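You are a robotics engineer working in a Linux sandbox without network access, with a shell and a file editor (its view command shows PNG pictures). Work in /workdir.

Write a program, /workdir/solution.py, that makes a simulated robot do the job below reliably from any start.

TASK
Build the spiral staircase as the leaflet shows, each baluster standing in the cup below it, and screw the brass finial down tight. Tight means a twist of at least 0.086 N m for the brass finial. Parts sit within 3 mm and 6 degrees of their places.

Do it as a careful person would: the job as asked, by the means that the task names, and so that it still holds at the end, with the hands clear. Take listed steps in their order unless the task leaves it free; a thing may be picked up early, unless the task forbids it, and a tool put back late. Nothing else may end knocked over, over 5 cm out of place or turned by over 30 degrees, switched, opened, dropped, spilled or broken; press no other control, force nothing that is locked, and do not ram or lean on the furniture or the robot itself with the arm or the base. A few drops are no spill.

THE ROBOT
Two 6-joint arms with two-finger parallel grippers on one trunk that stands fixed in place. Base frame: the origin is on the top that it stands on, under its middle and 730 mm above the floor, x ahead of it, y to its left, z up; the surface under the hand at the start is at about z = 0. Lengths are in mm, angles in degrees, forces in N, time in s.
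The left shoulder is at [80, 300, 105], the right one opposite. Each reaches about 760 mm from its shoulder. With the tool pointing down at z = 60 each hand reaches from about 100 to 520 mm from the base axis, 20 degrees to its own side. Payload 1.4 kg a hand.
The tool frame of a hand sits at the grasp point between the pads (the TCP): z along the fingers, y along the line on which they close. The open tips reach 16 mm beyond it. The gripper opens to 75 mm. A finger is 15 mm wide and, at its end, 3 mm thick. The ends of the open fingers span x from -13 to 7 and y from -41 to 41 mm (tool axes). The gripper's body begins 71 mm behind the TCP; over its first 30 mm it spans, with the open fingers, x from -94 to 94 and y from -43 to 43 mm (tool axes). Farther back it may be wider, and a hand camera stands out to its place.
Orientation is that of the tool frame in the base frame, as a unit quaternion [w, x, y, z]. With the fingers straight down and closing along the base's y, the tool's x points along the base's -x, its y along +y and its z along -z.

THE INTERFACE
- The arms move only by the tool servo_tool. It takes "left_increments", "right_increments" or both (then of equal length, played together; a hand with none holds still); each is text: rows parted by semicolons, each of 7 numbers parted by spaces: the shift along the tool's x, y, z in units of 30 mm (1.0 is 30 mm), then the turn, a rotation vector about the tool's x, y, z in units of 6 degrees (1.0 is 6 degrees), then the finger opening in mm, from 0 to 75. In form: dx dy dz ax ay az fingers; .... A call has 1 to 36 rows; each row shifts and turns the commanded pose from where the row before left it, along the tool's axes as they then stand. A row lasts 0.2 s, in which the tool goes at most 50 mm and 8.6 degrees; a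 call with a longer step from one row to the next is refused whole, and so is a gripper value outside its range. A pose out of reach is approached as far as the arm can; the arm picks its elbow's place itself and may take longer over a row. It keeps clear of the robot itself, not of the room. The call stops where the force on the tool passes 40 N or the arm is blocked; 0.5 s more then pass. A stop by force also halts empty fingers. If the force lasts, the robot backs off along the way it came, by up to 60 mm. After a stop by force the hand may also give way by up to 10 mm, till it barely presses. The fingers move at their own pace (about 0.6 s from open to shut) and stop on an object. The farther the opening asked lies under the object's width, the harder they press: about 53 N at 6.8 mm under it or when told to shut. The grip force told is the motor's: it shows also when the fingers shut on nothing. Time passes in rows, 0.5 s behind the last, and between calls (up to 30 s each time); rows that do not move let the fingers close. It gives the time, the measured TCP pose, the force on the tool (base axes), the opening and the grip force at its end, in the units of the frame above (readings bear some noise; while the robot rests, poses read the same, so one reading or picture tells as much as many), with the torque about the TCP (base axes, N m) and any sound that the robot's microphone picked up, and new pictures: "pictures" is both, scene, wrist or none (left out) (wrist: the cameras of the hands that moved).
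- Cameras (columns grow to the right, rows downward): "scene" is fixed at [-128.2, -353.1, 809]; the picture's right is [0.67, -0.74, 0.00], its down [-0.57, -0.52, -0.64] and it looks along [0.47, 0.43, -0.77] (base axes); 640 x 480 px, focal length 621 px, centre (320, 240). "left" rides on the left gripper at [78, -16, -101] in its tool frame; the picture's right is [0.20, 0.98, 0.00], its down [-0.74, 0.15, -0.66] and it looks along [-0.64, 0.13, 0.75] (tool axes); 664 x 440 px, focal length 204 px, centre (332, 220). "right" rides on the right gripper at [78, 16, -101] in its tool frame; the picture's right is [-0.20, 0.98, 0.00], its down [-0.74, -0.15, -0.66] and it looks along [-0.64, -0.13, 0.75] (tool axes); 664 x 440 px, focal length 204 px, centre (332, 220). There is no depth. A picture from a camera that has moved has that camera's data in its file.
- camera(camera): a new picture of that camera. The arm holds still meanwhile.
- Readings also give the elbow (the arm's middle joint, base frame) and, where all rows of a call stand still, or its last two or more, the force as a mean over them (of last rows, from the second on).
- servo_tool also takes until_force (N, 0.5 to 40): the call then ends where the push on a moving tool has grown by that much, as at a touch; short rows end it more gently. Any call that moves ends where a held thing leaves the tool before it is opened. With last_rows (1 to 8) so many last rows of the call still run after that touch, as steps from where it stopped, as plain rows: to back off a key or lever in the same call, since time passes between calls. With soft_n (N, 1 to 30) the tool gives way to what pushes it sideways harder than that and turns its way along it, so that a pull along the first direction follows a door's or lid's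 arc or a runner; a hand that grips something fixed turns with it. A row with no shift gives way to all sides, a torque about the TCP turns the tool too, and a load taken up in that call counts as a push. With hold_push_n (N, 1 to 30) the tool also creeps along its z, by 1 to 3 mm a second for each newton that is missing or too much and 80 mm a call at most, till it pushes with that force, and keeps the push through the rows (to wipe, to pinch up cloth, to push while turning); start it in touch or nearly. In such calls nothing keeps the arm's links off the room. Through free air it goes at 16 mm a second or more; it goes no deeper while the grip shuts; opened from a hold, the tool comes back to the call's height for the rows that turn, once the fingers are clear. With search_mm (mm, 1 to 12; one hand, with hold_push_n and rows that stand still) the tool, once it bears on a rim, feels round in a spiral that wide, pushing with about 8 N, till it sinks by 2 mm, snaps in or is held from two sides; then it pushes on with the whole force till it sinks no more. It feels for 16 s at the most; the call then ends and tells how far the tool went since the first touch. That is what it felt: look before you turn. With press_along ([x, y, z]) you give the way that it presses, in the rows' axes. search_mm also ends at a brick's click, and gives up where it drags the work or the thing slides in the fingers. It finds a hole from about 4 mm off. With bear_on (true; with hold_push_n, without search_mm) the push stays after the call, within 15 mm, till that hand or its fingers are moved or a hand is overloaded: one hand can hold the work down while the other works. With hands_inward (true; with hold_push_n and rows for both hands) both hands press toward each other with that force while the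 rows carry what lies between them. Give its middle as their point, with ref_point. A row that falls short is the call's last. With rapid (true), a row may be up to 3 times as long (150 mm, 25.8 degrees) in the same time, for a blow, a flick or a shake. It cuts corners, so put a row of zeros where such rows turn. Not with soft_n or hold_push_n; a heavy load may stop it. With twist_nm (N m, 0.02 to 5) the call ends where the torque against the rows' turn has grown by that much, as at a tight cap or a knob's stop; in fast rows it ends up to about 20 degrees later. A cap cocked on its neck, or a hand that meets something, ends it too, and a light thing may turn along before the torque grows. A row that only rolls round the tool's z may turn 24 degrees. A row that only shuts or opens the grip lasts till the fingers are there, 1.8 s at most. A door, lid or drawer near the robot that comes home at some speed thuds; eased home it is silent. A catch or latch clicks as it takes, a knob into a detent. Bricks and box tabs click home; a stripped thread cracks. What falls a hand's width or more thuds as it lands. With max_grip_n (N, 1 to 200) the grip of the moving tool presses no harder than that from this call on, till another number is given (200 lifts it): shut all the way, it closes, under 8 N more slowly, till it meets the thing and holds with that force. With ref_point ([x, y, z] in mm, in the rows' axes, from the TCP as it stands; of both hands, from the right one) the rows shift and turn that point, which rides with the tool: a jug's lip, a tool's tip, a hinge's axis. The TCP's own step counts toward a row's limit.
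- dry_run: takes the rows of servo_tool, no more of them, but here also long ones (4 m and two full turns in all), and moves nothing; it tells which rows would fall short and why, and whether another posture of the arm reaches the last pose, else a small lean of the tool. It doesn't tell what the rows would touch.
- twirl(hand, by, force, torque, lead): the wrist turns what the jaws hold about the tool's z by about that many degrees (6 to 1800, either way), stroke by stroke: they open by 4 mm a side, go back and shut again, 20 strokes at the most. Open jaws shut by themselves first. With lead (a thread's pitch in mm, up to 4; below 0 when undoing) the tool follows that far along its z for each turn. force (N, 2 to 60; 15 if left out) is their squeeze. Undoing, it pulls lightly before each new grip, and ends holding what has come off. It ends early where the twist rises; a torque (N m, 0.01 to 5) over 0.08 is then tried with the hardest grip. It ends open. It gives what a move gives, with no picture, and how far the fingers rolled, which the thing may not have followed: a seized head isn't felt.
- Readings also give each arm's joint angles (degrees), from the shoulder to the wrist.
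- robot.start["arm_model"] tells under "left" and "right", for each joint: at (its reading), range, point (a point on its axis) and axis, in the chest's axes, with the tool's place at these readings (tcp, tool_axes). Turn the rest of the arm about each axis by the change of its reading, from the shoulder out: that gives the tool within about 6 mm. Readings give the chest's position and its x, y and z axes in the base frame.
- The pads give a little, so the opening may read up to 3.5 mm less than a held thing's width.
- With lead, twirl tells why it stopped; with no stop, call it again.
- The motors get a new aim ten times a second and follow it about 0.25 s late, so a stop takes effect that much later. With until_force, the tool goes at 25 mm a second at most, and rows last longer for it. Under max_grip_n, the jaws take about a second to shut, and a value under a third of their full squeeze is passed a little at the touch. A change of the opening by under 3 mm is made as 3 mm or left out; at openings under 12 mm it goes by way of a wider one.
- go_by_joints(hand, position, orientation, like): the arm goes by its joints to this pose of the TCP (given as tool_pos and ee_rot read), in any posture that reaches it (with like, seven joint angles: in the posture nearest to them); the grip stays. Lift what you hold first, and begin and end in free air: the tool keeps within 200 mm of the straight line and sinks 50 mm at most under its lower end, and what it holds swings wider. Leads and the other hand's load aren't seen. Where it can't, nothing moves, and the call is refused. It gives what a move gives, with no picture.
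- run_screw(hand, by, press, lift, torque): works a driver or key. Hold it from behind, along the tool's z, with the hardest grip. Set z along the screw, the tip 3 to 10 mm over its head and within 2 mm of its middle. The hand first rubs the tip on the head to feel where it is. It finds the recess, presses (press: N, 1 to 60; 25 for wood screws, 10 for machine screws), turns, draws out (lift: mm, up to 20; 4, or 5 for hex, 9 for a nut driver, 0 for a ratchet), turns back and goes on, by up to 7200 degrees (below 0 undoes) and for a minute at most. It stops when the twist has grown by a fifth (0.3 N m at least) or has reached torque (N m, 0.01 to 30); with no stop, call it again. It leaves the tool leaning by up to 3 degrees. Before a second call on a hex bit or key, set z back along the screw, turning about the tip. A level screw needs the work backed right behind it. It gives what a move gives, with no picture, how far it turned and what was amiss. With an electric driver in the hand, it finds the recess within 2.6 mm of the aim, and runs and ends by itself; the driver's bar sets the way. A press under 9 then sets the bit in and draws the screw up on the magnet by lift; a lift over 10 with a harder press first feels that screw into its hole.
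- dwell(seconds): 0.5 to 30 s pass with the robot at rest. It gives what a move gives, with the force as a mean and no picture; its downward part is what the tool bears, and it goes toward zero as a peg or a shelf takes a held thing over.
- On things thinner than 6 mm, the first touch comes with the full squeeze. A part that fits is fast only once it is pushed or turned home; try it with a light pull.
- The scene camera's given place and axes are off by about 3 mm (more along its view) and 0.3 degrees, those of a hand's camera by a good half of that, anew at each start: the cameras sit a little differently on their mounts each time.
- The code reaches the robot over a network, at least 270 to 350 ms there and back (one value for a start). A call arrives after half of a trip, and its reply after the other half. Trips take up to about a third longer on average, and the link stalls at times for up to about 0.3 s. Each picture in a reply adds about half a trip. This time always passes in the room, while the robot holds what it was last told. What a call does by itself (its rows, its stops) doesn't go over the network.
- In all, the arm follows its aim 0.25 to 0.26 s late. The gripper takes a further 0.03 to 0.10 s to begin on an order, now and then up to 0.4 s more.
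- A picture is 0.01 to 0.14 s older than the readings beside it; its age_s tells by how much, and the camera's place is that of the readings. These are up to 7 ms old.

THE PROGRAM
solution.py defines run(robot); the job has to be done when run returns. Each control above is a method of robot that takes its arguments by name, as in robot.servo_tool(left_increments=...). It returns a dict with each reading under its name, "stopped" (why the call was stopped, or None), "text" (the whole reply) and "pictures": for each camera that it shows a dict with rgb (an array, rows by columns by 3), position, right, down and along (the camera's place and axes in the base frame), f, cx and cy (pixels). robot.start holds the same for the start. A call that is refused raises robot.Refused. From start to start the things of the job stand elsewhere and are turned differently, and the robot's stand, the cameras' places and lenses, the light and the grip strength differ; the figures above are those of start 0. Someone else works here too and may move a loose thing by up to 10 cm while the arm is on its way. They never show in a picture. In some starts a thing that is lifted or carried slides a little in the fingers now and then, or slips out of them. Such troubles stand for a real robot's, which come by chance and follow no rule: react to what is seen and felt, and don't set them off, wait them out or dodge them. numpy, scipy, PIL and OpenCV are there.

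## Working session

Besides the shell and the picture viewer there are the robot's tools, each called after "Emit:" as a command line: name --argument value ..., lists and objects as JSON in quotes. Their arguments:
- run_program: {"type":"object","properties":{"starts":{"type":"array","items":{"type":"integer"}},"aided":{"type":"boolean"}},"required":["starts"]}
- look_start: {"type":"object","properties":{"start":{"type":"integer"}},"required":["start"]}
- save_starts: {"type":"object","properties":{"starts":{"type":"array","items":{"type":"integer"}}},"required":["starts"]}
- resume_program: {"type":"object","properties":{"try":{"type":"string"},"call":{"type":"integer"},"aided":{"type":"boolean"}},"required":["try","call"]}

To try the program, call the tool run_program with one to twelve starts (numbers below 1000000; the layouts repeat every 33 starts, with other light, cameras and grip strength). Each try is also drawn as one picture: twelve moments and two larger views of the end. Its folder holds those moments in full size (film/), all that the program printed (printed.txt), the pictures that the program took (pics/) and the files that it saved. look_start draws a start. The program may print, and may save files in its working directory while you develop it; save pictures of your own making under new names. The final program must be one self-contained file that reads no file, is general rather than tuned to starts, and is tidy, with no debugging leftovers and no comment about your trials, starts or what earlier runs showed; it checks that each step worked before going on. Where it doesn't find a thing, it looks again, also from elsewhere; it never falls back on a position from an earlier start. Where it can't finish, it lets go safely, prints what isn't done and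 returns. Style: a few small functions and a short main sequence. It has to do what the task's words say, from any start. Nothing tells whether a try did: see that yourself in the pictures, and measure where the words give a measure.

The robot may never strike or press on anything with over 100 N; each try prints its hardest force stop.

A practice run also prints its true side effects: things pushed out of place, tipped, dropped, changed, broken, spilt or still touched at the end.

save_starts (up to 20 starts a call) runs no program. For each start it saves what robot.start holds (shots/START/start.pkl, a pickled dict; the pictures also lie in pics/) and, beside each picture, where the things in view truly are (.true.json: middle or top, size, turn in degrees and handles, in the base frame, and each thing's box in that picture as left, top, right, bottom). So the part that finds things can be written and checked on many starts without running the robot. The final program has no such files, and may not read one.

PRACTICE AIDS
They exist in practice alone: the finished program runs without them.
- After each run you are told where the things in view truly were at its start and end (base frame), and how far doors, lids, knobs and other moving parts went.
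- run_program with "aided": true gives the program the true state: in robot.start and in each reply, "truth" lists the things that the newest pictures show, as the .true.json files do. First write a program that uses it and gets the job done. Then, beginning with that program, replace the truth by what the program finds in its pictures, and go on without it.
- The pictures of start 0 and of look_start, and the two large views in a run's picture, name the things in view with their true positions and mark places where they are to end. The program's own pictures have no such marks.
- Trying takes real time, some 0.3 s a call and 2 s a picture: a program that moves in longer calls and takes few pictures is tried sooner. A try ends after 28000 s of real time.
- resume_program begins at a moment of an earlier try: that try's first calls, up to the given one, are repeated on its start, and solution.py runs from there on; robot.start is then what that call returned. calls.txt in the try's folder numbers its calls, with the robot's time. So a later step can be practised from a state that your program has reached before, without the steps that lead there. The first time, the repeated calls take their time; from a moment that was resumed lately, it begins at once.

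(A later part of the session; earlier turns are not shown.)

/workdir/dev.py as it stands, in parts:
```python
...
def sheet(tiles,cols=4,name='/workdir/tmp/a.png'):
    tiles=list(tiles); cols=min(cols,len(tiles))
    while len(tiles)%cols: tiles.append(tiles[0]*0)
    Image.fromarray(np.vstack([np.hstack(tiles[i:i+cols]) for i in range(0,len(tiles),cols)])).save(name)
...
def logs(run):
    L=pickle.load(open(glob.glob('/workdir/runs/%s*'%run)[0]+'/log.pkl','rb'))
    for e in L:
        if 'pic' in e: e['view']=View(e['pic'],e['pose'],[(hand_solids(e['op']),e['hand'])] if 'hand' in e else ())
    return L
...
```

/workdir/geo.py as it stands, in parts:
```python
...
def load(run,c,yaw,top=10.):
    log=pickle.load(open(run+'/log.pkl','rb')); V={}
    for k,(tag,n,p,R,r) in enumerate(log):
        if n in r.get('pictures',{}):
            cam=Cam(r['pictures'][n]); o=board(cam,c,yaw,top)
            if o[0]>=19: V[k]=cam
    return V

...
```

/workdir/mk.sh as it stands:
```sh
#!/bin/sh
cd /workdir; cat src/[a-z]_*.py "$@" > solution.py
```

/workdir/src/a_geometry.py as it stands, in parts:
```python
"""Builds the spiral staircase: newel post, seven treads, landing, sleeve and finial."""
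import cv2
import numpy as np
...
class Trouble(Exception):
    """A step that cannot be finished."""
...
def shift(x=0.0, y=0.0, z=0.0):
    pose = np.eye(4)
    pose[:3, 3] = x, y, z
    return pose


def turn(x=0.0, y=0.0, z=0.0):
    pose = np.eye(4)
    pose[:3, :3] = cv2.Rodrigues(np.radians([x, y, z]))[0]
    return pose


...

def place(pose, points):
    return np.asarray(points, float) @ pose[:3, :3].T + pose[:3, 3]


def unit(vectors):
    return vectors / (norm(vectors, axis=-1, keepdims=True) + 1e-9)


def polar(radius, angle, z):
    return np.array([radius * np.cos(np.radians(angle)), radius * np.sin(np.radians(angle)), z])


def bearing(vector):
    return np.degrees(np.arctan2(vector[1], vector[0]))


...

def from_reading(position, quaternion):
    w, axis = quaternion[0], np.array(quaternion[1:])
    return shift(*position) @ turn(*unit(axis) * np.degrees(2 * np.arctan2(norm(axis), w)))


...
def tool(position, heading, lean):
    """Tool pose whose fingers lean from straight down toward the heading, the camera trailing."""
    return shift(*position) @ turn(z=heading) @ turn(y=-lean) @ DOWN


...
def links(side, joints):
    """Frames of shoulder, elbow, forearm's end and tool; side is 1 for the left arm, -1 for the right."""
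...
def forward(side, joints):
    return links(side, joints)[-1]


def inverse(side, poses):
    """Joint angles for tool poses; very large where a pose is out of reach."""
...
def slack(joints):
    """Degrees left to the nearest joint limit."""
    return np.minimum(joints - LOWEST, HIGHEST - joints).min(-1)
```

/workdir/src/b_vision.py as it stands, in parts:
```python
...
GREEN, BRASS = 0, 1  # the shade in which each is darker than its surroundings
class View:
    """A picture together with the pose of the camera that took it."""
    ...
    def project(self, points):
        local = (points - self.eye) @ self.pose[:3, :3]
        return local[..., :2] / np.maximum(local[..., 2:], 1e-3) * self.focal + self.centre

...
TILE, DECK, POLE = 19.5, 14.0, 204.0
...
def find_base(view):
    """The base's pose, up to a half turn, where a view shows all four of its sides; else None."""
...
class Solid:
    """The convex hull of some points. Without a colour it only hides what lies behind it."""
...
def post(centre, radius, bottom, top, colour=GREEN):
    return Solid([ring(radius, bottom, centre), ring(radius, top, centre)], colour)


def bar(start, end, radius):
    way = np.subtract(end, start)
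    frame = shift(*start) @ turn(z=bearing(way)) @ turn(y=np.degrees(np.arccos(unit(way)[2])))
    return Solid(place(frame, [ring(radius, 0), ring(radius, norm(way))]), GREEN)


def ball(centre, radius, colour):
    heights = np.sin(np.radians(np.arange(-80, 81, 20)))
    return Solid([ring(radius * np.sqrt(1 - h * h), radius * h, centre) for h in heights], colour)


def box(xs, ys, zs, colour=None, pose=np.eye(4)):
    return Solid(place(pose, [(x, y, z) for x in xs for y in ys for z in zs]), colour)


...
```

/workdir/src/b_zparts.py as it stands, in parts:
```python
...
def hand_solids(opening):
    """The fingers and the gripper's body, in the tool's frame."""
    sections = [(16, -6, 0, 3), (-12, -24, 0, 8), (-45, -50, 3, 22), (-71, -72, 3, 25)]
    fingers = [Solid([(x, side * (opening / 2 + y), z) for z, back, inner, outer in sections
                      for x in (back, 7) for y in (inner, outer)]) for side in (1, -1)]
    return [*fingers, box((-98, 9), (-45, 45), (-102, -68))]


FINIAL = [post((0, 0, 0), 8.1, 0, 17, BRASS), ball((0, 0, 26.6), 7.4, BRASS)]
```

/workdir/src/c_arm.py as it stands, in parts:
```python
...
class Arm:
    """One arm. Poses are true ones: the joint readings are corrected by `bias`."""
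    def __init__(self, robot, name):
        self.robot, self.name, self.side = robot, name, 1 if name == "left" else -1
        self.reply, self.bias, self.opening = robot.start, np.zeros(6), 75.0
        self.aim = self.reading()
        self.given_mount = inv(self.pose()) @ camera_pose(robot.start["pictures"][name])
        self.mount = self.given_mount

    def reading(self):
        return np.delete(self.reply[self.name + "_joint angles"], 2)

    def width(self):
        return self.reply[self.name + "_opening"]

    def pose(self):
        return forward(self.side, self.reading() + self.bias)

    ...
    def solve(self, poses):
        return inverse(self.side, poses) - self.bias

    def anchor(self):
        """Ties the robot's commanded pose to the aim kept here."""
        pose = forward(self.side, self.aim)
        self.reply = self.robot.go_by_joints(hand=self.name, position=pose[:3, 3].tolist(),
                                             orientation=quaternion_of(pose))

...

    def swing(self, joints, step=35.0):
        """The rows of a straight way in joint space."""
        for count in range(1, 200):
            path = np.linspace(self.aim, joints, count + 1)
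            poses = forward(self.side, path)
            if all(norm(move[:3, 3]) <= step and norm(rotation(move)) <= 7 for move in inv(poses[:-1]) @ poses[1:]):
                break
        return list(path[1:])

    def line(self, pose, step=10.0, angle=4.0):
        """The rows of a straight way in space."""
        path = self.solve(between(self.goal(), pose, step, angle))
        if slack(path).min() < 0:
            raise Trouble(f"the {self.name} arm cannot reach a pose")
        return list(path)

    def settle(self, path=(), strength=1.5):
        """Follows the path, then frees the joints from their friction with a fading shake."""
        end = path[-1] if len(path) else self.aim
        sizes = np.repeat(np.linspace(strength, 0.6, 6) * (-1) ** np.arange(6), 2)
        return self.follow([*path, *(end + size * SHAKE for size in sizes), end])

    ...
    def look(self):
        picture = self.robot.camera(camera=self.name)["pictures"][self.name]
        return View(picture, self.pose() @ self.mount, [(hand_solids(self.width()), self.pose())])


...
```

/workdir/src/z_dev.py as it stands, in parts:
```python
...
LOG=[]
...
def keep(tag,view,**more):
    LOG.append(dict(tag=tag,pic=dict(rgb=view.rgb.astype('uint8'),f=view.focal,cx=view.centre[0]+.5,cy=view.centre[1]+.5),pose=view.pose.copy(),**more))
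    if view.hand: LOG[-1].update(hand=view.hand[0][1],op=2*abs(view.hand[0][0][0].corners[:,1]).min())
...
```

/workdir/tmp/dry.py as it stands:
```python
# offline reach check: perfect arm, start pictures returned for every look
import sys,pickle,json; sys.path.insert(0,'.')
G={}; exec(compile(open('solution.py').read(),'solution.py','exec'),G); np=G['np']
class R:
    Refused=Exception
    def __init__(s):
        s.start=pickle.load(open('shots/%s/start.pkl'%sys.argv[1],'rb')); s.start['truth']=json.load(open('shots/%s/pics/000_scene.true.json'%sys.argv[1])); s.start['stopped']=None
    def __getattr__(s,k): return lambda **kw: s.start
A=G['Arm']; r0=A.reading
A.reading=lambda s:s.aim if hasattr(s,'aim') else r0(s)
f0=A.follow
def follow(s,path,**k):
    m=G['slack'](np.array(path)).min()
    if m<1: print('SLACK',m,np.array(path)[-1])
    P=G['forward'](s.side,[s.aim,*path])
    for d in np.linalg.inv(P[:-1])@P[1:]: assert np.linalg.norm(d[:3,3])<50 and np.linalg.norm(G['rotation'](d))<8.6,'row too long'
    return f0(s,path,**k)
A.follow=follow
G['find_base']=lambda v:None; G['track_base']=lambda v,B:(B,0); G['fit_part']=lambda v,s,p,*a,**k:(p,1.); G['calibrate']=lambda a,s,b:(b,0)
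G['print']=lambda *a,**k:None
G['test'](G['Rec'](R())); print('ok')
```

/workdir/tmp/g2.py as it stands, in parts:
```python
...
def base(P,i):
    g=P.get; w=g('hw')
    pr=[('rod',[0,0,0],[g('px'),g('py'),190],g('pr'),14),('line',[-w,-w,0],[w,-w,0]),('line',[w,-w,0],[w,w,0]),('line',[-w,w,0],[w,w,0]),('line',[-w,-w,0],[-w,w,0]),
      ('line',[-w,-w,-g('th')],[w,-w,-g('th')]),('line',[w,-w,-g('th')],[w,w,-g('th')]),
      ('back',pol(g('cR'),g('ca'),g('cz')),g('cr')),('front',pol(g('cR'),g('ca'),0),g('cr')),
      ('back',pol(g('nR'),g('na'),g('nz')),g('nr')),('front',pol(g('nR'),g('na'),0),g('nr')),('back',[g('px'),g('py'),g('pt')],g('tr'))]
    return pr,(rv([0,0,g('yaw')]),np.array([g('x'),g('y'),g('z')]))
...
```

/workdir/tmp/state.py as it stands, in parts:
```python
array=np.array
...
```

Emit:
resume_program --try "021_start26" --call 296 --aided true

```text
start 26: the program ran to its end; ended at 886 s after 43 calls; force stops 0; side effects: none; picture: runs/023_start26/film.png
truly, at the start (base frame, mm): tiled stair base middle [304.0, 113.0, 109.0], turned -167.0 degrees; stair tread middle [220.0, -32.0, 42.0], turned -90.0 degrees; stair tread middle [153.0, -132.0, 36.0], turned 105.0 degrees; stair tread middle [102.0, 5.0, 35.0], turned 130.0 degrees; stair tread middle [303.0, -116.0, 42.0], turned -99.0 degrees; stair tread middle [404.0, -32.0, 42.0], turned -90.0 degrees; stair tread middle [424.0, -140.0, 41.0], turned 13.0 degrees; stair tread middle [399.0, 297.0, 35.0], turned -104.0 degrees; stair landing middle [66.0, 143.0, 33.0], turned 88.0 degrees; pole sleeve middle [192.0, 120.0, 33.0], turned -90.0 degrees; newel post middle [192.0, 70.0, 39.0], turned -90.0 degrees; brass finial middle [221.0, 364.0, 9.0],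 turned 67.0 degrees; glazed side panel middle [383.0, -294.0, 45.0], turned -90.0 degrees; glazed side panel middle [421.0, -294.0, 45.0], turned -90.0 degrees; glazed roof panel middle [302.0, -282.0, 9.0], turned -90.0 degrees; staircase leaflet middle [570.0, 193.0, 133.0], turned -91.0 degrees
truly, at the end (base frame, mm): tiled stair base middle [303.0, 135.0, 109.0], turned 177.0 degrees; stair tread middle [220.0, -32.0, 42.0], turned -90.0 degrees; stair tread middle [153.0, -132.0, 36.0], turned 105.0 degrees; stair tread middle [102.0, 5.0, 35.0], turned 130.0 degrees; stair tread middle [303.0, -116.0, 42.0], turned -99.0 degrees; stair tread middle [404.0, -32.0, 42.0], turned -90.0 degrees; stair tread middle [424.0, -140.0, 41.0], turned 13.0 degrees; stair tread middle [399.0, 297.0, 35.0], turned -104.0 degrees; stair landing middle [66.0, 143.0, 33.0], turned 88.0 degrees; pole sleeve middle [192.0, 120.0, 33.0], turned -90.0 degrees; newel post middle [192.0, 70.0, 39.0], turned -90.0 degrees; brass finial middle [303.0, 135.0, 223.0], turned 110.0 degrees; staircase leaflet middle [570.0, 193.0, 133.0], turned -91.0 degrees; glazed side panel middle [421.0, -294.0, 45.0], turned -90.0 degrees; glazed side panel middle [383.0, -294.0, 45.0], turned -90.0 degrees; glazed roof panel middle [302.0, -282.0, 9.0], turned -90.0 degrees
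grip 0 -13 lag [ 4.67  1.76 -7.94] 1.2 t [-0.05, -0.02, 0.1] [-3.4, -1.2, -4.0]
grip 0 -28 lag [ 6.18  2.98 -6.43] 2.0 t [-0.02, -0.04, 0.07] [-2.3, -2.0, -3.7]
      [([309.0, 128.0], 115.0), ([309.0, 128.0], -178.0)]
grip 0 -43 lag [ 5.56  2.37 -6.25] 1.3 t [0.08, -0.01, 0.08] [-3.6, -3.3, -2.3]
grip 200 -13 lag [ 1.   -0.21 -4.37] 0.7 t [0.1, -0.12, 0.37] [-5.0, -2.0, 0.4]
grip 200 -28 lag [ 0.97 -0.79 -4.61] 0.5 t [0.15, -0.23, 0.3] [-5.6, -2.6, -0.3]
      [([306.0, 131.0], 112.0), ([306.0, 131.0], 180.0)]
grip 200 -43 lag [ 0.06 -0.63 -6.32] 0.5 t [0.13, -0.24, 0.21] [-5.5, -3.5, 0.5]
grip 20 -13 lag [ 1.24 -0.41 -4.03] 0.6 t [-0.04, -0.02, 0.21] [-2.6, -2.6, -0.2]
grip 20 -28 lag [-0.36 -2.15 -5.84] 0.0 t [-0.01, -0.07, 0.22] [-3.1, -5.2, 0.4]
      [([304.0, 133.0], 111.0), ([304.0, 133.0], 178.0)]
grip 20 -43 lag [-3.82 -3.28 -7.63] -0.8 t [0.05, -0.12, 0.05] [-4.5, -5.5, 0.4]
      [([304.0, 133.0], 111.0), ([304.0, 133.0], 178.0)]
tw 0 0.05 -42 lag [ 3.22  1.9  -5.9 ] 1.1 t [0.06, -0.02, 0.09] [-3.4, -4.1, -3.8]
  !! 28 servo_tool stopped in row 3 (left hand): the torque grew by the amount asked; the commanded pose is now the measured one []
      [([304.0, 133.0], 111.0), ([304.0, 133.0], 178.0)]
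tw 200 0.09 -8 lag [0. 0. 0.] 0.0 t [-0.12, -0.13, -0.14] [0.9, 2.9, 0.4]
  !! 34 servo_tool stopped in row 4 (left hand): the torque grew by the amount asked; the commanded pose is now the measured one []
      [([304.0, 133.0], 111.0), ([304.0, 133.0], 178.0)]
tw 200 0.15 -9 lag [0. 0. 0.] 0.0 t [-0.08, -0.14, -0.2] [0.7, 3.0, 1.0]
  !! 40 servo_tool stopped in row 6 (left hand): the torque grew by the amount asked; the commanded pose is now the measured one []
      [([303.0, 135.0], 110.0), ([303.0, 135.0], 177.0)]
tw 200 0.30 -19 lag [0. 0. 0.] 0.0 t [-0.08, -0.15, -0.08] [2.0, 1.1, 2.2]
real s 66
```

```bash
cd /workdir; head -5 runs/023*/printed.txt
```

```text
grip 0 -13 lag [ 4.67  1.76 -7.94] 1.2 t [-0.05, -0.02, 0.1] [-3.4, -1.2, -4.0]
grip 0 -28 lag [ 6.18  2.98 -6.43] 2.0 t [-0.02, -0.04, 0.07] [-2.3, -2.0, -3.7]
      [([309.0, 128.0], 115.0), ([309.0, 128.0], -178.0)]
grip 0 -43 lag [ 5.56  2.37 -6.25] 1.3 t [0.08, -0.01, 0.08] [-3.6, -3.3, -2.3]
grip 200 -13 lag [ 1.   -0.21 -4.37] 0.7 t [0.1, -0.12, 0.37] [-5.0, -2.0, 0.4]
```

```bash
cd /workdir
cat > tmp/linkfit.py <<'E'
exec(open('dev.py').read())
def spheres(side,q):
    sh,el,fo,tl=links(side,q); S=[]
    for F,pts in ((sh,[(-20,0,-75,48),(0,0,0,52)]),(el,[(0,0,-205,42),(0,0,-150,34),(0,0,-100,34),(0,0,-55,42),(0,0,0,50)]),
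                  (fo,[(-205,0,-15,45),(-155,0,0,32),(-105,0,0,32),(-55,0,0,38),(0,0,0,52)]),(tl,[(-44,0,-125,40),(-44,0,-170,40),(-95,0,-170,38)])):
        for p in pts: S.append([*place(F,p[:3]),p[3]])
    return np.array(S)
def draw(v,side,q,im):
    for s in spheres(side,q):
        d=(s[:3]-v.eye)@v.pose[:3,2]
        if d>60:
            u=v.project(ball(s[:3],s[3],None).corners); cv2.polylines(im,[cv2.convexHull((u*2).astype('int32'))],True,(255,0,0),1)
    T=forward(side,q)
    for s in hand_solids(16)+[box((70,108),(-18*side-18,-18*side+18),(-140,-98)),box((-20,80),(-18*side-8,-18*side+8),(-145,-125))]:
        P=place(T,s.corners)
        if ((P-v.eye)@v.pose[:3,2]).min()>20: cv2.polylines(im,[cv2.convexHull((v.project(P)*2).astype('int32'))],True,(0,255,255),1)
big=lambda v:np.ascontiguousarray(cv2.resize((255*(v.rgb/255)**.7).astype('uint8'),None,fx=2,fy=2))
L=logs('016'); tl=[]
for e in [e for e in L if e['tag']=='r'][::2]:
    im=big(e['view']); draw(e['view'],1,inverse(1,e['other']),im); tl.append(im[::-1,::-1][:,:1000])
for s in (0,1):
    st=pickle.load(open(f'shots/{s}/start.pkl','rb')); v=View(st['pictures']['scene']); im=big(v)
    for side,n in ((1,'left'),(-1,'right')): draw(v,side,np.delete(st[n+'_joint angles'],2),im)
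    tl.append(im[:880,:1000])
sheet(tl,2)
E
python3 tmp/linkfit.py
```

```text
(no output)
```

View /workdir/tmp/a.png

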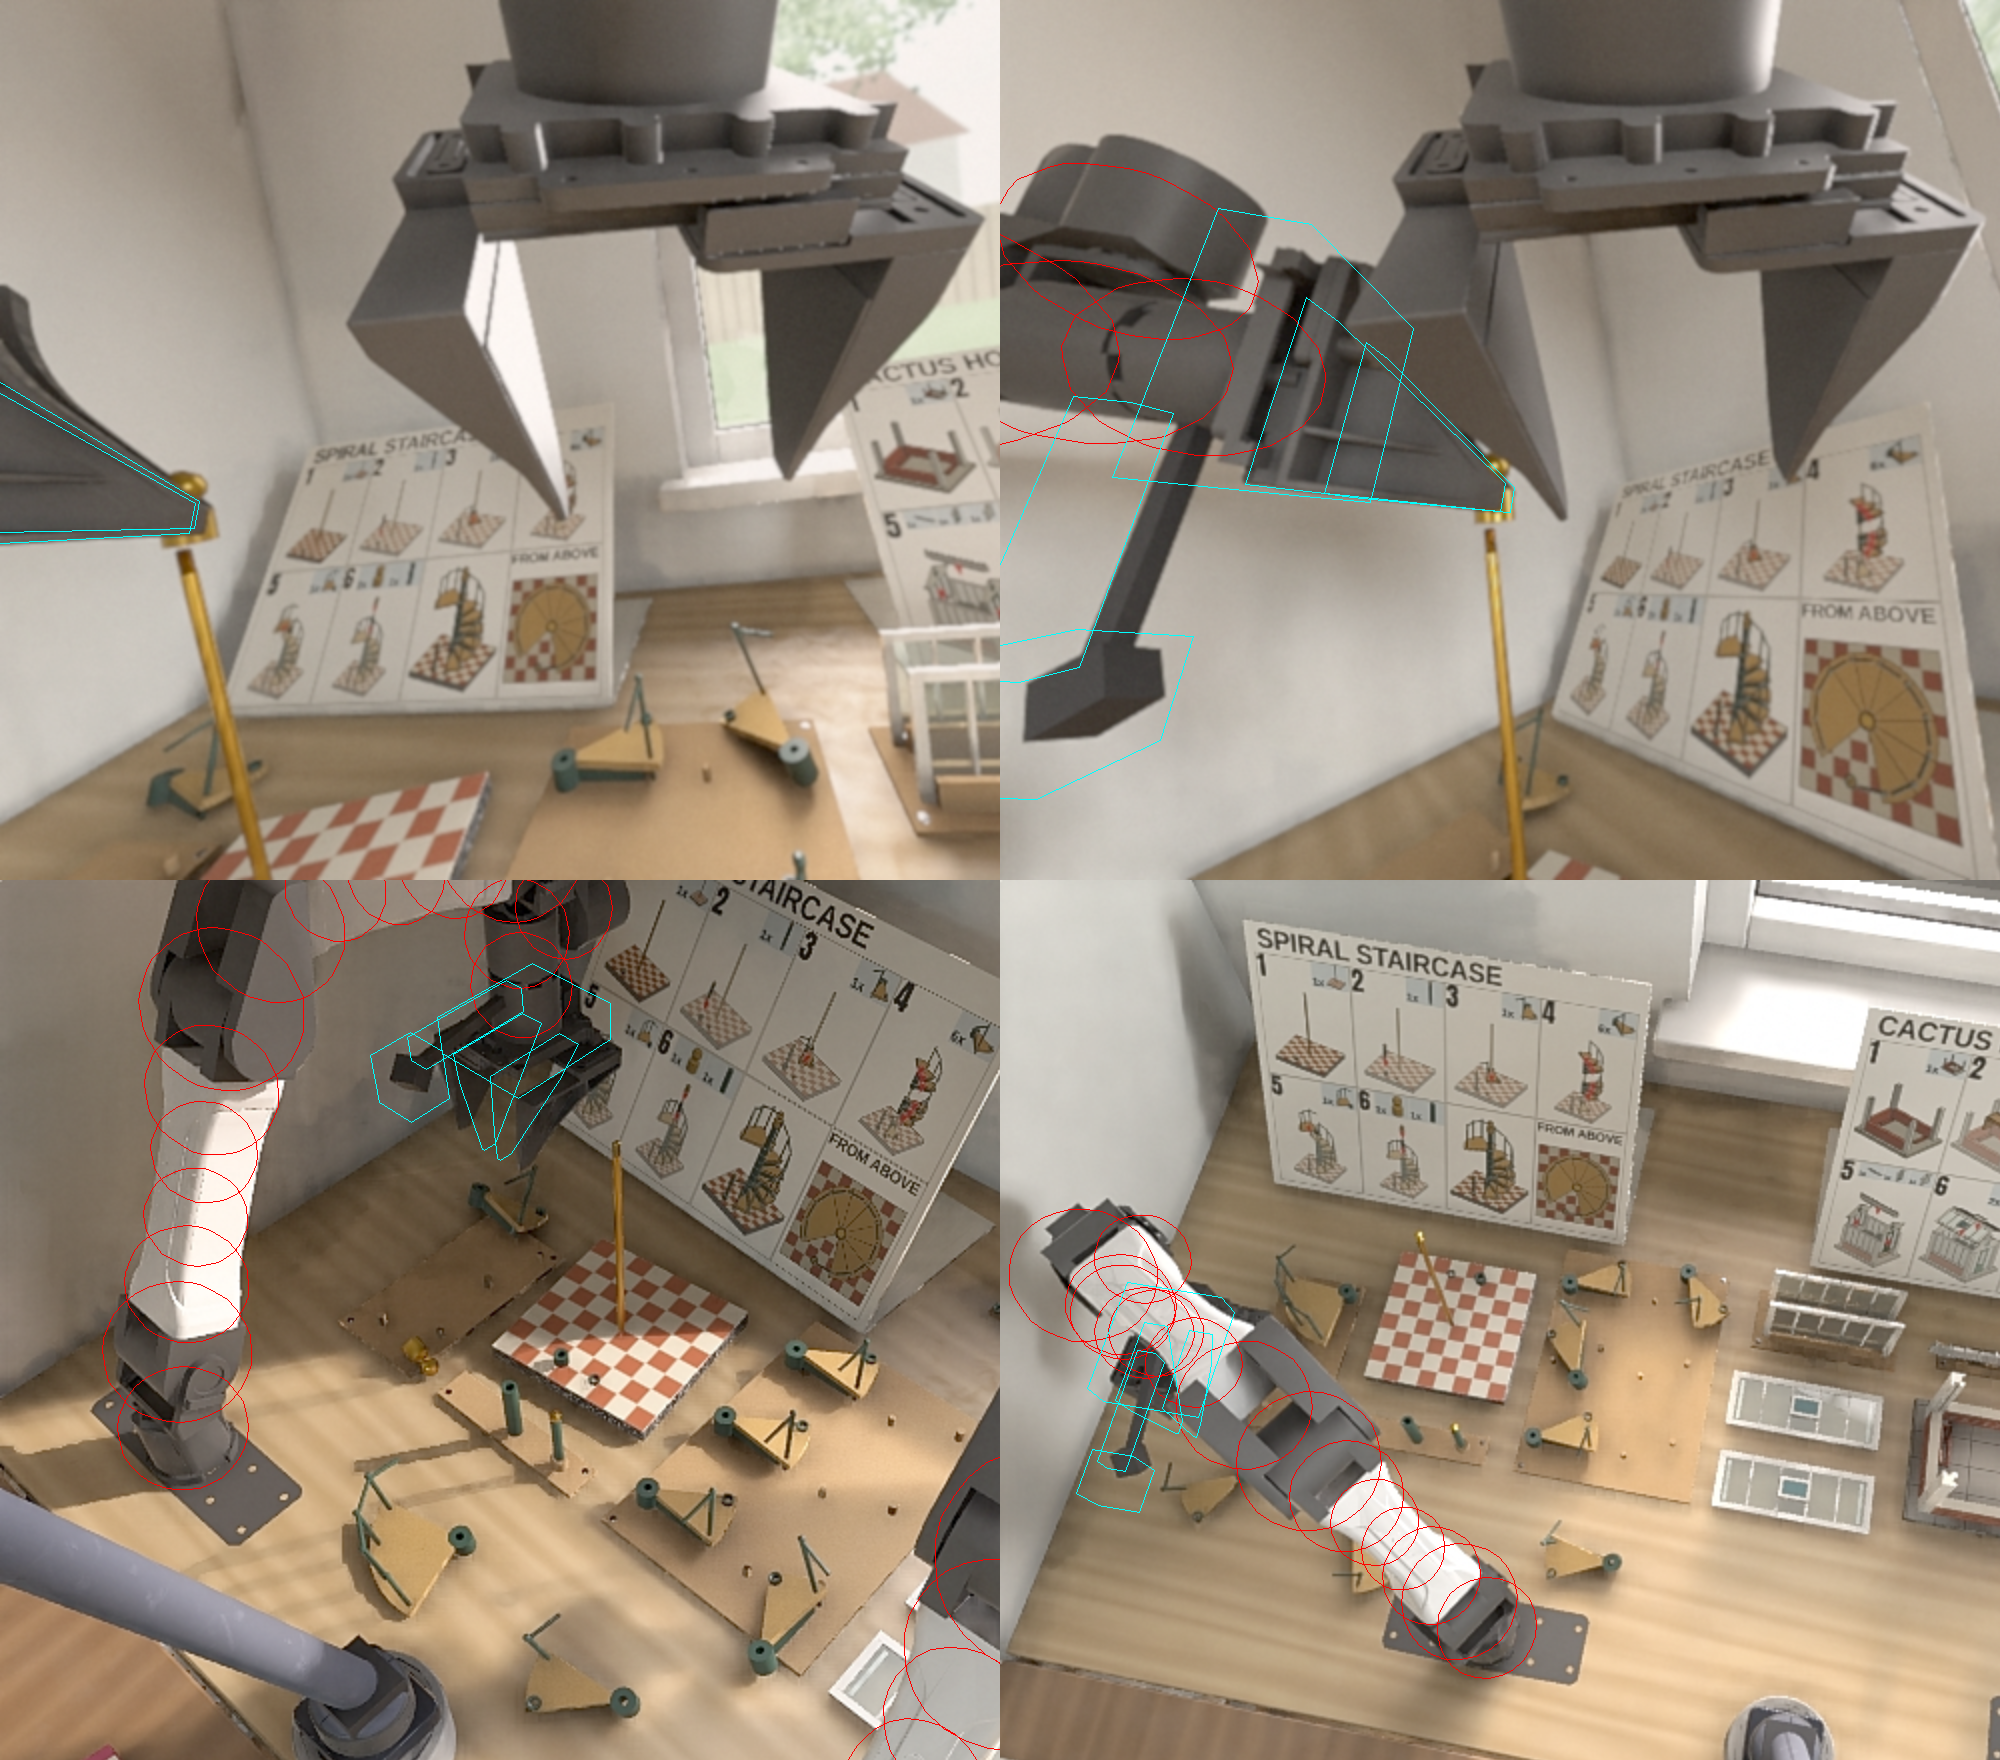

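```bash
cd /workdir; python3 - <<'E'
s=open('src/a_geometry.py').read()
s=s.replace('''def place(pose, points):
    return np.asarray(points, float) @ pose[:3, :3].T + pose[:3, 3]
''','''def place(pose, points):
    """Points, or beads (x, y, z, radius), carried by a pose or by each of an array of poses."""
    points = np.asarray(points, float)
    offset = pose[..., :3, 3] if pose.ndim == 2 else pose[..., None, :3, 3]
    moved = points[..., :3] @ np.swapaxes(pose[..., :3, :3], -1, -2) + offset
    return np.concatenate([moved, points[..., 3:] + 0 * moved[..., :1]], -1)
''')
open('src/a_geometry.py','w').write(s)
E
cat > src/b_zparts.py <<'E'
# ---------------------------------------------------------------- the parts (origin: bottom of the bore) and the hand

REACH, RISE = 61.0, 17.0  # from the pole to a baluster; from one tread to the next
KNOB, RAIL_END = (REACH, 0, 70.6), (55.8, -24.7, 57.1)
LANDING_POSTS = (0, 26.8, 53.6, 80.6)


def plate(last):
    angles = np.linspace(-4, last, 6)
    return Solid([(polar(68, a, z), polar(2, a, z)) for a in angles for z in (13, RISE)])


def baluster(angle, bottom):
    foot = polar(REACH, angle, 0)
    return [post(foot, 1.73, bottom, 72), ball(foot + [0, 0, 73.4], 2.4, GREEN)]


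def string(start, end, radius, spacing=7):
    """Beads (x, y, z, radius) along a line."""
    count = round(norm(np.subtract(end, start)) / spacing) + 1
    return np.c_[np.linspace(start, end, count), np.full(count, radius)]


def plate_beads(last):
    return [(*polar(r, a, 15), 6) for r in (30, 47, 62) for a in np.linspace(8, last - 5, round(r * last / 700))]


class Kind:
    """A sort of part: solids for fitting its outline, beads for finding it and for keeping clear of it."""

    def __init__(self, name, solids, beads, more_beads=(), centre=(0, 0, 0)):
        self.name, self.solids, self.centre = name, solids, np.array(centre, float)
        self.skeleton, self.beads = np.vstack(beads), np.vstack([*beads, *more_beads])
        self.corners = np.vstack([solid.corners for solid in solids])


STEP = [post((0, 0, 0), 8.85, 0, RISE), box((8, 54.9), (-1.5, 1.5), (1.3, 13), GREEN),
        bar(KNOB, RAIL_END, 1.46), *baluster(0, 1.5)]
STEP_BEADS = [(0, 0, 8.5, 10.5), string((18, 0, 6), (48, 0, 6), 5, 10),
              string((REACH, 0, 24), (REACH, 0, 73), 2.5), string(KNOB, RAIL_END, 2)[1:]]
RAILS = [(polar(REACH, a, 70.2), polar(REACH, b, 70.2)) for a, b in zip(LANDING_POSTS, LANDING_POSTS[1:])]

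TREAD = Kind("tread", [*STEP, plate(34.5), post(polar(REACH, 30, 0), 4.55, RISE, 20.3)],
             STEP_BEADS, plate_beads(34.5), (34, 7, 15))
LANDING = Kind("landing", [*STEP, plate(86), *(bar(*ends, 1.46) for ends in RAILS),
                           *(solid for angle in LANDING_POSTS[1:] for solid in baluster(angle, RISE))],
               [*STEP_BEADS, *(string(*ends, 2)[1:-1] for ends in RAILS),
                *(string(polar(REACH, a, 24), polar(REACH, a, 73), 2.5) for a in LANDING_POSTS[1:])],
               plate_beads(86), (30, 21, 21))
SLEEVE = Kind("sleeve", [post((0, 0, 0), 6.5, 0, 56)], [string((0, 0, 6), (0, 0, 51), 7)], centre=(0, 0, 28))
NEWEL = Kind("newel post", [post((0, 0, 0), 3.7, 0, 62), post((0, 0, 0), 4.5, 62, 68, BRASS)],
             [string((0, 0, 16), (0, 0, 58), 4.5)], [(0, 0, 4, 4.5), (0, 0, 65, 5)], (0, 0, 38))
FINIAL = Kind("finial", [post((0, 0, 0), 8.3, 0, 17, BRASS), ball((0, 0, 26.6), 7.4, BRASS)],
              [string((0, 0, 5), (0, 0, 27), 9)], centre=(0, 0, 15))
BOARD = Kind("base", [box((-78, 78), (-78, 78), (-DECK, 0))],
             [string((0, 0, 0), (0, 0, POLE - 3), 4), *(string((x, -66, -12), (x, 66, -12), 15, 22) for x in range(-66, 67, 22))])


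class Part:
    def __init__(self, kind, pose):
        self.kind, self.pose = kind, pose

    def beads(self):
        return place(self.pose, self.kind.beads)


@lru_cache(maxsize=None)
def hand_solids(opening):
    """The fingers and the gripper's body, in the tool's frame."""
    sections = [(16, -6, 0, 3), (-12, -24, 0, 8), (-45, -50, 3, 22), (-71, -72, 3, 25)]
    fingers = [Solid([(x, side * (opening / 2 + y), z) for z, back, inner, outer in sections
                      for x in (back, 7) for y in (inner, outer)]) for side in (1, -1)]
    return [*fingers, box((-96, 9), (-45, 45), (-102, -68))]


E
sed -i 's/^import cv2$/from functools import lru_cache\n\nimport cv2/' src/a_geometry.py
cat > src/d_room.py <<'E'
# ---------------------------------------------------------------- keeping clear of things

LINK_BEADS = [[(-20, 0, -75, 48), (0, 0, 0, 52)],
              [(0, 0, -205, 42), (0, 0, -150, 36), (0, 0, -100, 36), (0, 0, -55, 48), (0, 0, 0, 58)],
              [(-205, 0, -15, 50), (-155, 0, 0, 36), (-105, 0, 0, 36), (-55, 0, 0, 42), (0, 0, 0, 60)],
              [(-44, 0, -125, 42), (-44, 0, -170, 42), (-105, 0, -168, 48)]]
HAND_BEADS = [(-44, 0, -85, 66), (-22, 0, -45, 60), (0, 0, 0, 44)]


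def arm_beads(side, joints):
    """Beads round an arm's links and its camera (the last four), and the tool's pose."""
    frames = links(side, joints)
    camera = [(x, -18 * side, -116, radius) for x, radius in ((10, 12), (35, 12), (60, 12), (90, 24))]
    groups = [place(frame, beads) for frame, beads in zip(frames, LINK_BEADS)]
    return np.concatenate([*groups, place(frames[-1], camera)], -2), frames[-1]


def bead_gaps(beads, others):
    """For each set of beads, the narrowest gap to the other beads."""
    squares = ((beads[..., :3] ** 2).sum(-1)[..., None] + (others[..., None, :, :3] ** 2).sum(-1)
               - 2 * beads[..., :3] @ np.swapaxes(others[..., :3], -1, -2))
    return (np.sqrt(abs(squares)) - beads[..., 3:] - others[..., None, :, 3]).min((-1, -2))


def plane_gaps(beads, planes):
    """For each set of beads, the narrowest gap to the convex body that the planes bound."""
    planes = np.asarray(planes, float)
    return ((beads[..., :3] @ planes[:, :3].T + planes[:, 3]).max(-1) - beads[..., 3]).min(-1)


class Room:
    """Everything that an arm has to keep clear of."""

    def __init__(self, robot):
        self.robot, self.parts, self.walls = robot, [], []
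        self.left, self.right = self.arms = Arm(robot, "left"), Arm(robot, "right")
        mast = robot.start["pictures"]["scene"]["position"]
        self.mast = np.vstack([string((0, 0, 15), (0, 0, 60), 50, 45), string((0, 0, 60), mast, 30, 40)])

    def clearance(self, arm, joints, opening=None, load=None, ignore=(), floor=-6):
        """The narrowest gap for each joint position. load: a part with its pose in the tool's frame."""
        joints = np.atleast_2d(joints)
        gaps = np.where(slack(joints) < 2, -99.0, 99.0)
        valid = gaps > 0
        beads, pose = arm_beads(arm.side, joints[valid] + arm.bias)
        solids = hand_solids(round(arm.opening if opening is None else opening))
        corners = place(pose, np.pad(np.vstack([solid.corners for solid in solids]), ((0, 0), (0, 1))))
        other = self.right if arm is self.left else self.left
        others, other_pose = arm_beads(other.side, other.aim + other.bias)
        things = np.vstack([self.mast, np.vstack([others, place(other_pose, HAND_BEADS)]) + [0, 0, 0, 15],
                            *(part.beads() for part in self.parts if part not in ignore)])
        moving = beads[:, 2:] if load is None else np.hstack([beads[:, 2:], place(pose, load.beads())])
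        near = np.concatenate([np.broadcast_to(things, (len(pose), *things.shape)), beads[:, :6]], 1)
        near = np.concatenate([(near[..., :3] - pose[:, None, :3, 3]) @ pose[:, :3, :3], near[..., 3:]], -1)
        outermost = np.hstack([moving, corners])
        found = [bead_gaps(moving, things), bead_gaps(moving[:, 13:], beads[:, :6]),
                 *(plane_gaps(near, solid.planes) for solid in solids),
                 *(plane_gaps(outermost, wall) for wall in self.walls),
                 plane_gaps(outermost, [(0, 0, 1, -floor)]), plane_gaps(beads[:, 2:], [(0, 0, 1, -12)])]
        gaps[valid] = np.min(found, 0)
        return gaps

    def route(self, arm, goal):
        """Joint positions by which straight moves lead to the goal clear of everything, or None."""
        def stopovers(joints):
            azimuth = -arm.side * joints[0]
            poses = [tool(arm.root + polar(radius, azimuth + aside, z), azimuth + aside, lean) for aside in (0, -25, 25)
                     for radius in (170, 240, 330) for z, lean in ((160, 10), (240, 30), (320, 45), (250, 70))]
            points = arm.solve(poses)
            return [joints, *points[self.clearance(arm, points, load=arm.load, floor=20) > 15]]

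        @lru_cache(maxsize=None)
        def free(i, j):
            way = np.linspace(points[i], points[j], int(abs(points[i] - points[j]).max() / 2.5) + 2)
            gaps = self.clearance(arm, way, load=arm.load, floor=15)
            share = np.linspace(0, 1, len(way))
            return (gaps >= np.minimum(14, np.minimum(gaps[0] - 1 + 8 * share, gaps[-1] - 1 + 8 * share[::-1]))).all()

        first = stopovers(arm.aim)
        points = np.array([*first, *stopovers(goal)[::-1]])
        last, apart = len(points) - 1, norm(points[:, None] - points, axis=2)
        ways = [(0, i, j, last) for i in range(len(first)) for j in range(len(first), last + 1)]
        for way in sorted(ways, key=lambda way: apart[way[:-1], way[1:]].sum()):
            legs = [(i, j) for i, j in zip(way, way[1:]) if i != j]
            if all(free(*leg) for leg in sorted(legs, key=lambda leg: not {0, last} & set(leg))):
                return [points[j] for _, j in legs]
        return None

    def travel(self, arm, goal):
        """Takes the arm to a joint position and lets it come to rest there."""
        route = self.route(arm, goal)
        if route is None:
            raise Trouble(f"the {arm.name} arm finds no free way")
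        arm.settle([row for start, end in zip([arm.aim, *route], route) for row in (*arm.swing(start, end), end)])


E
python3 - <<'E'
s=open('/workdir/src/c_arm.py').read()
s=s.replace('''        self.reply, self.bias, self.opening = robot.start, np.zeros(6), 75.0
''','''        self.root = np.array([60, 300 * self.side, 0])
        self.reply, self.bias, self.opening, self.load = robot.start, np.zeros(6), 75.0, None
''')
s=s.replace('''    def swing(self, joints, step=35.0):
        """The rows of a straight way in joint space."""
        for count in range(1, 200):
            path = np.linspace(self.aim, joints, count + 1)''','''    def swing(self, start, end, step=35.0):
        """The rows of a straight way in joint space."""
        for count in range(1, 200):
            path = np.linspace(start, end, count + 1)''')
s=s.replace("hand_solids(self.width())","hand_solids(round(self.width()))")
s=s.rstrip('\n')+'\n\n\n'
open('/workdir/src/c_arm.py','w').write(s)
E
cat > exp15.py <<'E'
def rise(arm):
    arm.anchor(); p=arm.pose()[:3,3]; out=bearing(p-arm.root)
    arm.follow(arm.line(tool([*p[:2],140],bearing(-arm.pose()[:3,0]),5))); arm.follow(arm.line(tool([*p[:2],270],out,38),25)); arm.follow(arm.line(tool(arm.root+polar(200,out,270),out,38),25))
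def shot(arm,tag):
    v=arm.look(); keep(tag,v,arm=arm.name,q=arm.reading(),aim=arm.aim.copy(),mount=arm.mount,seen=find_base(v)); return v
def board_views(room,arm,base,count):
    out=bearing(base[:3,3]-arm.root); rng=np.random.default_rng(0); P=[]
    for i in range(600):
        H=tool([0,0,0],out+rng.uniform(-70,70),rng.uniform(0,50)); ray=turn(x=rng.uniform(-25,25))@turn(y=-rng.uniform(8,22))
        P.append(shift(*base[:3,3]-place(H,arm.mount[:3,3]+ray[:3,2]*rng.uniform(170,400 if arm.side>0 else 460)))@H)
    Q=arm.solve(P); Q=Q[room.clearance(arm,Q,floor=70)>20]; got=[arm.aim]
    for i in range(min(count,len(Q))): got.append(Q[np.argmax(norm(Q[:,None]-np.array(got),axis=2).min(1))])
    return sorted(got[1:],key=lambda q:q[0])
def test(robot):
    room=Room(robot); L,R=room.arms; T=robot.start['truth']
    t=things(T,'base')[0]; base=shift(*t['centre'][:2],DECK)@turn(z=t['yaw']); room.parts=[Part(BOARD,base)]
    y0=round((t['centre'][1]-120)/100)*100+120; s=things(T,'sleeve'); x0,y0=s[0]['centre'][:2] if s else (242,y0)
    room.walls=[[(0,-1,0,y0+345)],[(-1,0,.2,x0+283),(0,-1,0,y0-150),(0,0,1,-275)],[(0,1,0,-(y0-330)),(0,0,1,-160)],[(-1,0,0,x0+283),(0,1,0,-(y0-330))]]
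    rise(L); rise(R)
    for arm,azs,z,lean in ((L,(-70,-35,0,35,70),165,3),(R,(-10,25,60),220,22)):
        for az in azs:
            q=arm.solve(tool(arm.root+polar(170,az,z),az,lean))
            if room.clearance(arm,q)[0]>10: room.travel(arm,q); shot(arm,'sweep')
        if arm is R: keep('scene',View(robot.camera(camera='scene')['pictures']['scene']))
        for q in board_views(room,arm,base,12 if arm is L else 5):
            try: room.travel(arm,q); shot(arm,'cal')
            except Trouble as e: print(e)
        room.travel(arm,arm.solve(tool(arm.root+polar(190,0,250),0,35)))
    print(len(LOG),sum(e.get('seen') is not None for e in LOG))
E
./mk.sh exp15.py; time python3 tmp/dry.py 0; for s in 1 3 4 5 25 26 30; do python3 tmp/dry.py $s; done
```

```text
SLACK 0.6446733052707145 [ 34.45   4.29  73.43  85.71 101.51  33.85]
SLACK 0.37322354931924906 [ -3.48  25.68  63.24  85.98 104.25  70.07]
SLACK 0.6684724355174296 [-33.05  26.53  60.7   85.68  92.1   16.4 ]
SLACK 0.8746027671524814 [-28.77  26.19  61.25  85.48  92.1   16.46]
SLACK 0.4047565615973667 [  -3.93   12.49   92.34   85.95   43.28 -104.65]
SLACK 0.5946751183673769 [-18.35  30.52  68.67  85.76  54.34 -98.45]Traceback (most recent call last):
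  File "/workdir/tmp/dry.py", line 21, in <module>
    G['test'](G['Rec'](R())); print('ok')
    ~~~~~~~~~^^^^^^^^^^^^^^^
  File "solution.py", line 744, in test
    room.travel(arm,arm.solve(tool(arm.root+polar(190,0,250),0,35)))
    ~~~~~~~~~~~^^^^^^^^^^^^^^^^^^^^^^^^^^^^^^^^^^^^^^^^^^^^^^^^^^^^^
  File "solution.py", line 691, in travel
    raise Trouble(f"the {arm.name} arm finds no free way")
Trouble: the right arm finds no free way

real	0m2.137s
user	0m1.549s
sys	0m0.224s
Traceback (most recent call last):
  File "/workdir/tmp/dry.py", line 21, in <module>
    G['test'](G['Rec'](R())); print('ok')
    ~~~~~~~~~^^^^^^^^^^^^^^^
  File "solution.py", line 744, in test
    room.travel(arm,arm.solve(tool(arm.root+polar(190,0,250),0,35)))
    ~~~~~~~~~~~^^^^^^^^^^^^^^^^^^^^^^^^^^^^^^^^^^^^^^^^^^^^^^^^^^^^^
  File "solution.py", line 691, in travel
    raise Trouble(f"the {arm.name} arm finds no free way")
Trouble: the right arm finds no free way
Traceback (most recent call last):
  File "/workdir/tmp/dry.py", line 21, in <module>
    G['test'](G['Rec'](R())); print('ok')
    ~~~~~~~~~^^^^^^^^^^^^^^^
  File "solution.py", line 744, in test
    room.travel(arm,arm.solve(tool(arm.root+polar(190,0,250),0,35)))
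    ~~~~~~~~~~~^^^^^^^^^^^^^^^^^^^^^^^^^^^^^^^^^^^^^^^^^^^^^^^^^^^^^
  File "solution.py", line 691, in travel
    raise Trouble(f"the {arm.name} arm finds no free way")
Trouble: the right arm finds no free way
Traceback (most recent call last):
  File "/workdir/tmp/dry.py", line 21, in <module>
    G['test'](G['Rec'](R())); print('ok')
    ~~~~~~~~~^^^^^^^^^^^^^^^
  File "solution.py", line 744, in test
    room.travel(arm,arm.solve(tool(arm.root+polar(190,0,250),0,35)))
    ~~~~~~~~~~~^^^^^^^^^^^^^^^^^^^^^^^^^^^^^^^^^^^^^^^^^^^^^^^^^^^^^
  File "solution.py", line 691, in travel
    raise Trouble(f"the {arm.name} arm finds no free way")
Trouble: the right arm finds no free way
Traceback (most recent call last):
  File "/workdir/tmp/dry.py", line 21, in <module>
    G['test'](G['Rec'](R())); print('ok')
    ~~~~~~~~~^^^^^^^^^^^^^^^
  File "solution.py", line 744, in test
    room.travel(arm,arm.solve(tool(arm.root+polar(190,0,250),0,35)))
    ~~~~~~~~~~~^^^^^^^^^^^^^^^^^^^^^^^^^^^^^^^^^^^^^^^^^^^^^^^^^^^^^
  File "solution.py", line 691, in travel
    raise Trouble(f"the {arm.name} arm finds no free way")
Trouble: the right arm finds no free way
Traceback (most recent call last):
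  File "/workdir/tmp/dry.py", line 21, in <module>
    G['test'](G['Rec'](R())); print('ok')
    ~~~~~~~~~^^^^^^^^^^^^^^^
  File "solution.py", line 744, in test
    room.travel(arm,arm.solve(tool(arm.root+polar(190,0,250),0,35)))
    ~~~~~~~~~~~^^^^^^^^^^^^^^^^^^^^^^^^^^^^^^^^^^^^^^^^^^^^^^^^^^^^^
  File "solution.py", line 691, in travel
    raise Trouble(f"the {arm.name} arm finds no free way")
Trouble: the right arm finds no free way
Traceback (most recent call last):
  File "/workdir/tmp/dry.py", line 21, in <module>
    G['test'](G['Rec'](R())); print('ok')
    ~~~~~~~~~^^^^^^^^^^^^^^^
  File "solution.py", line 744, in test
    room.travel(arm,arm.solve(tool(arm.root+polar(190,0,250),0,35)))
    ~~~~~~~~~~~^^^^^^^^^^^^^^^^^^^^^^^^^^^^^^^^^^^^^^^^^^^^^^^^^^^^^
  File "solution.py", line 691, in travel
    raise Trouble(f"the {arm.name} arm finds no free way")
Trouble: the right arm finds no free way
Traceback (most recent call last):
  File "/workdir/tmp/dry.py", line 21, in <module>
    G['test'](G['Rec'](R())); print('ok')
    ~~~~~~~~~^^^^^^^^^^^^^^^
  File "solution.py", line 744, in test
    room.travel(arm,arm.solve(tool(arm.root+polar(190,0,250),0,35)))
    ~~~~~~~~~~~^^^^^^^^^^^^^^^^^^^^^^^^^^^^^^^^^^^^^^^^^^^^^^^^^^^^^
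  File "solution.py", line 691, in travel
    raise Trouble(f"the {arm.name} arm finds no free way")
Trouble: the right arm finds no free way
```

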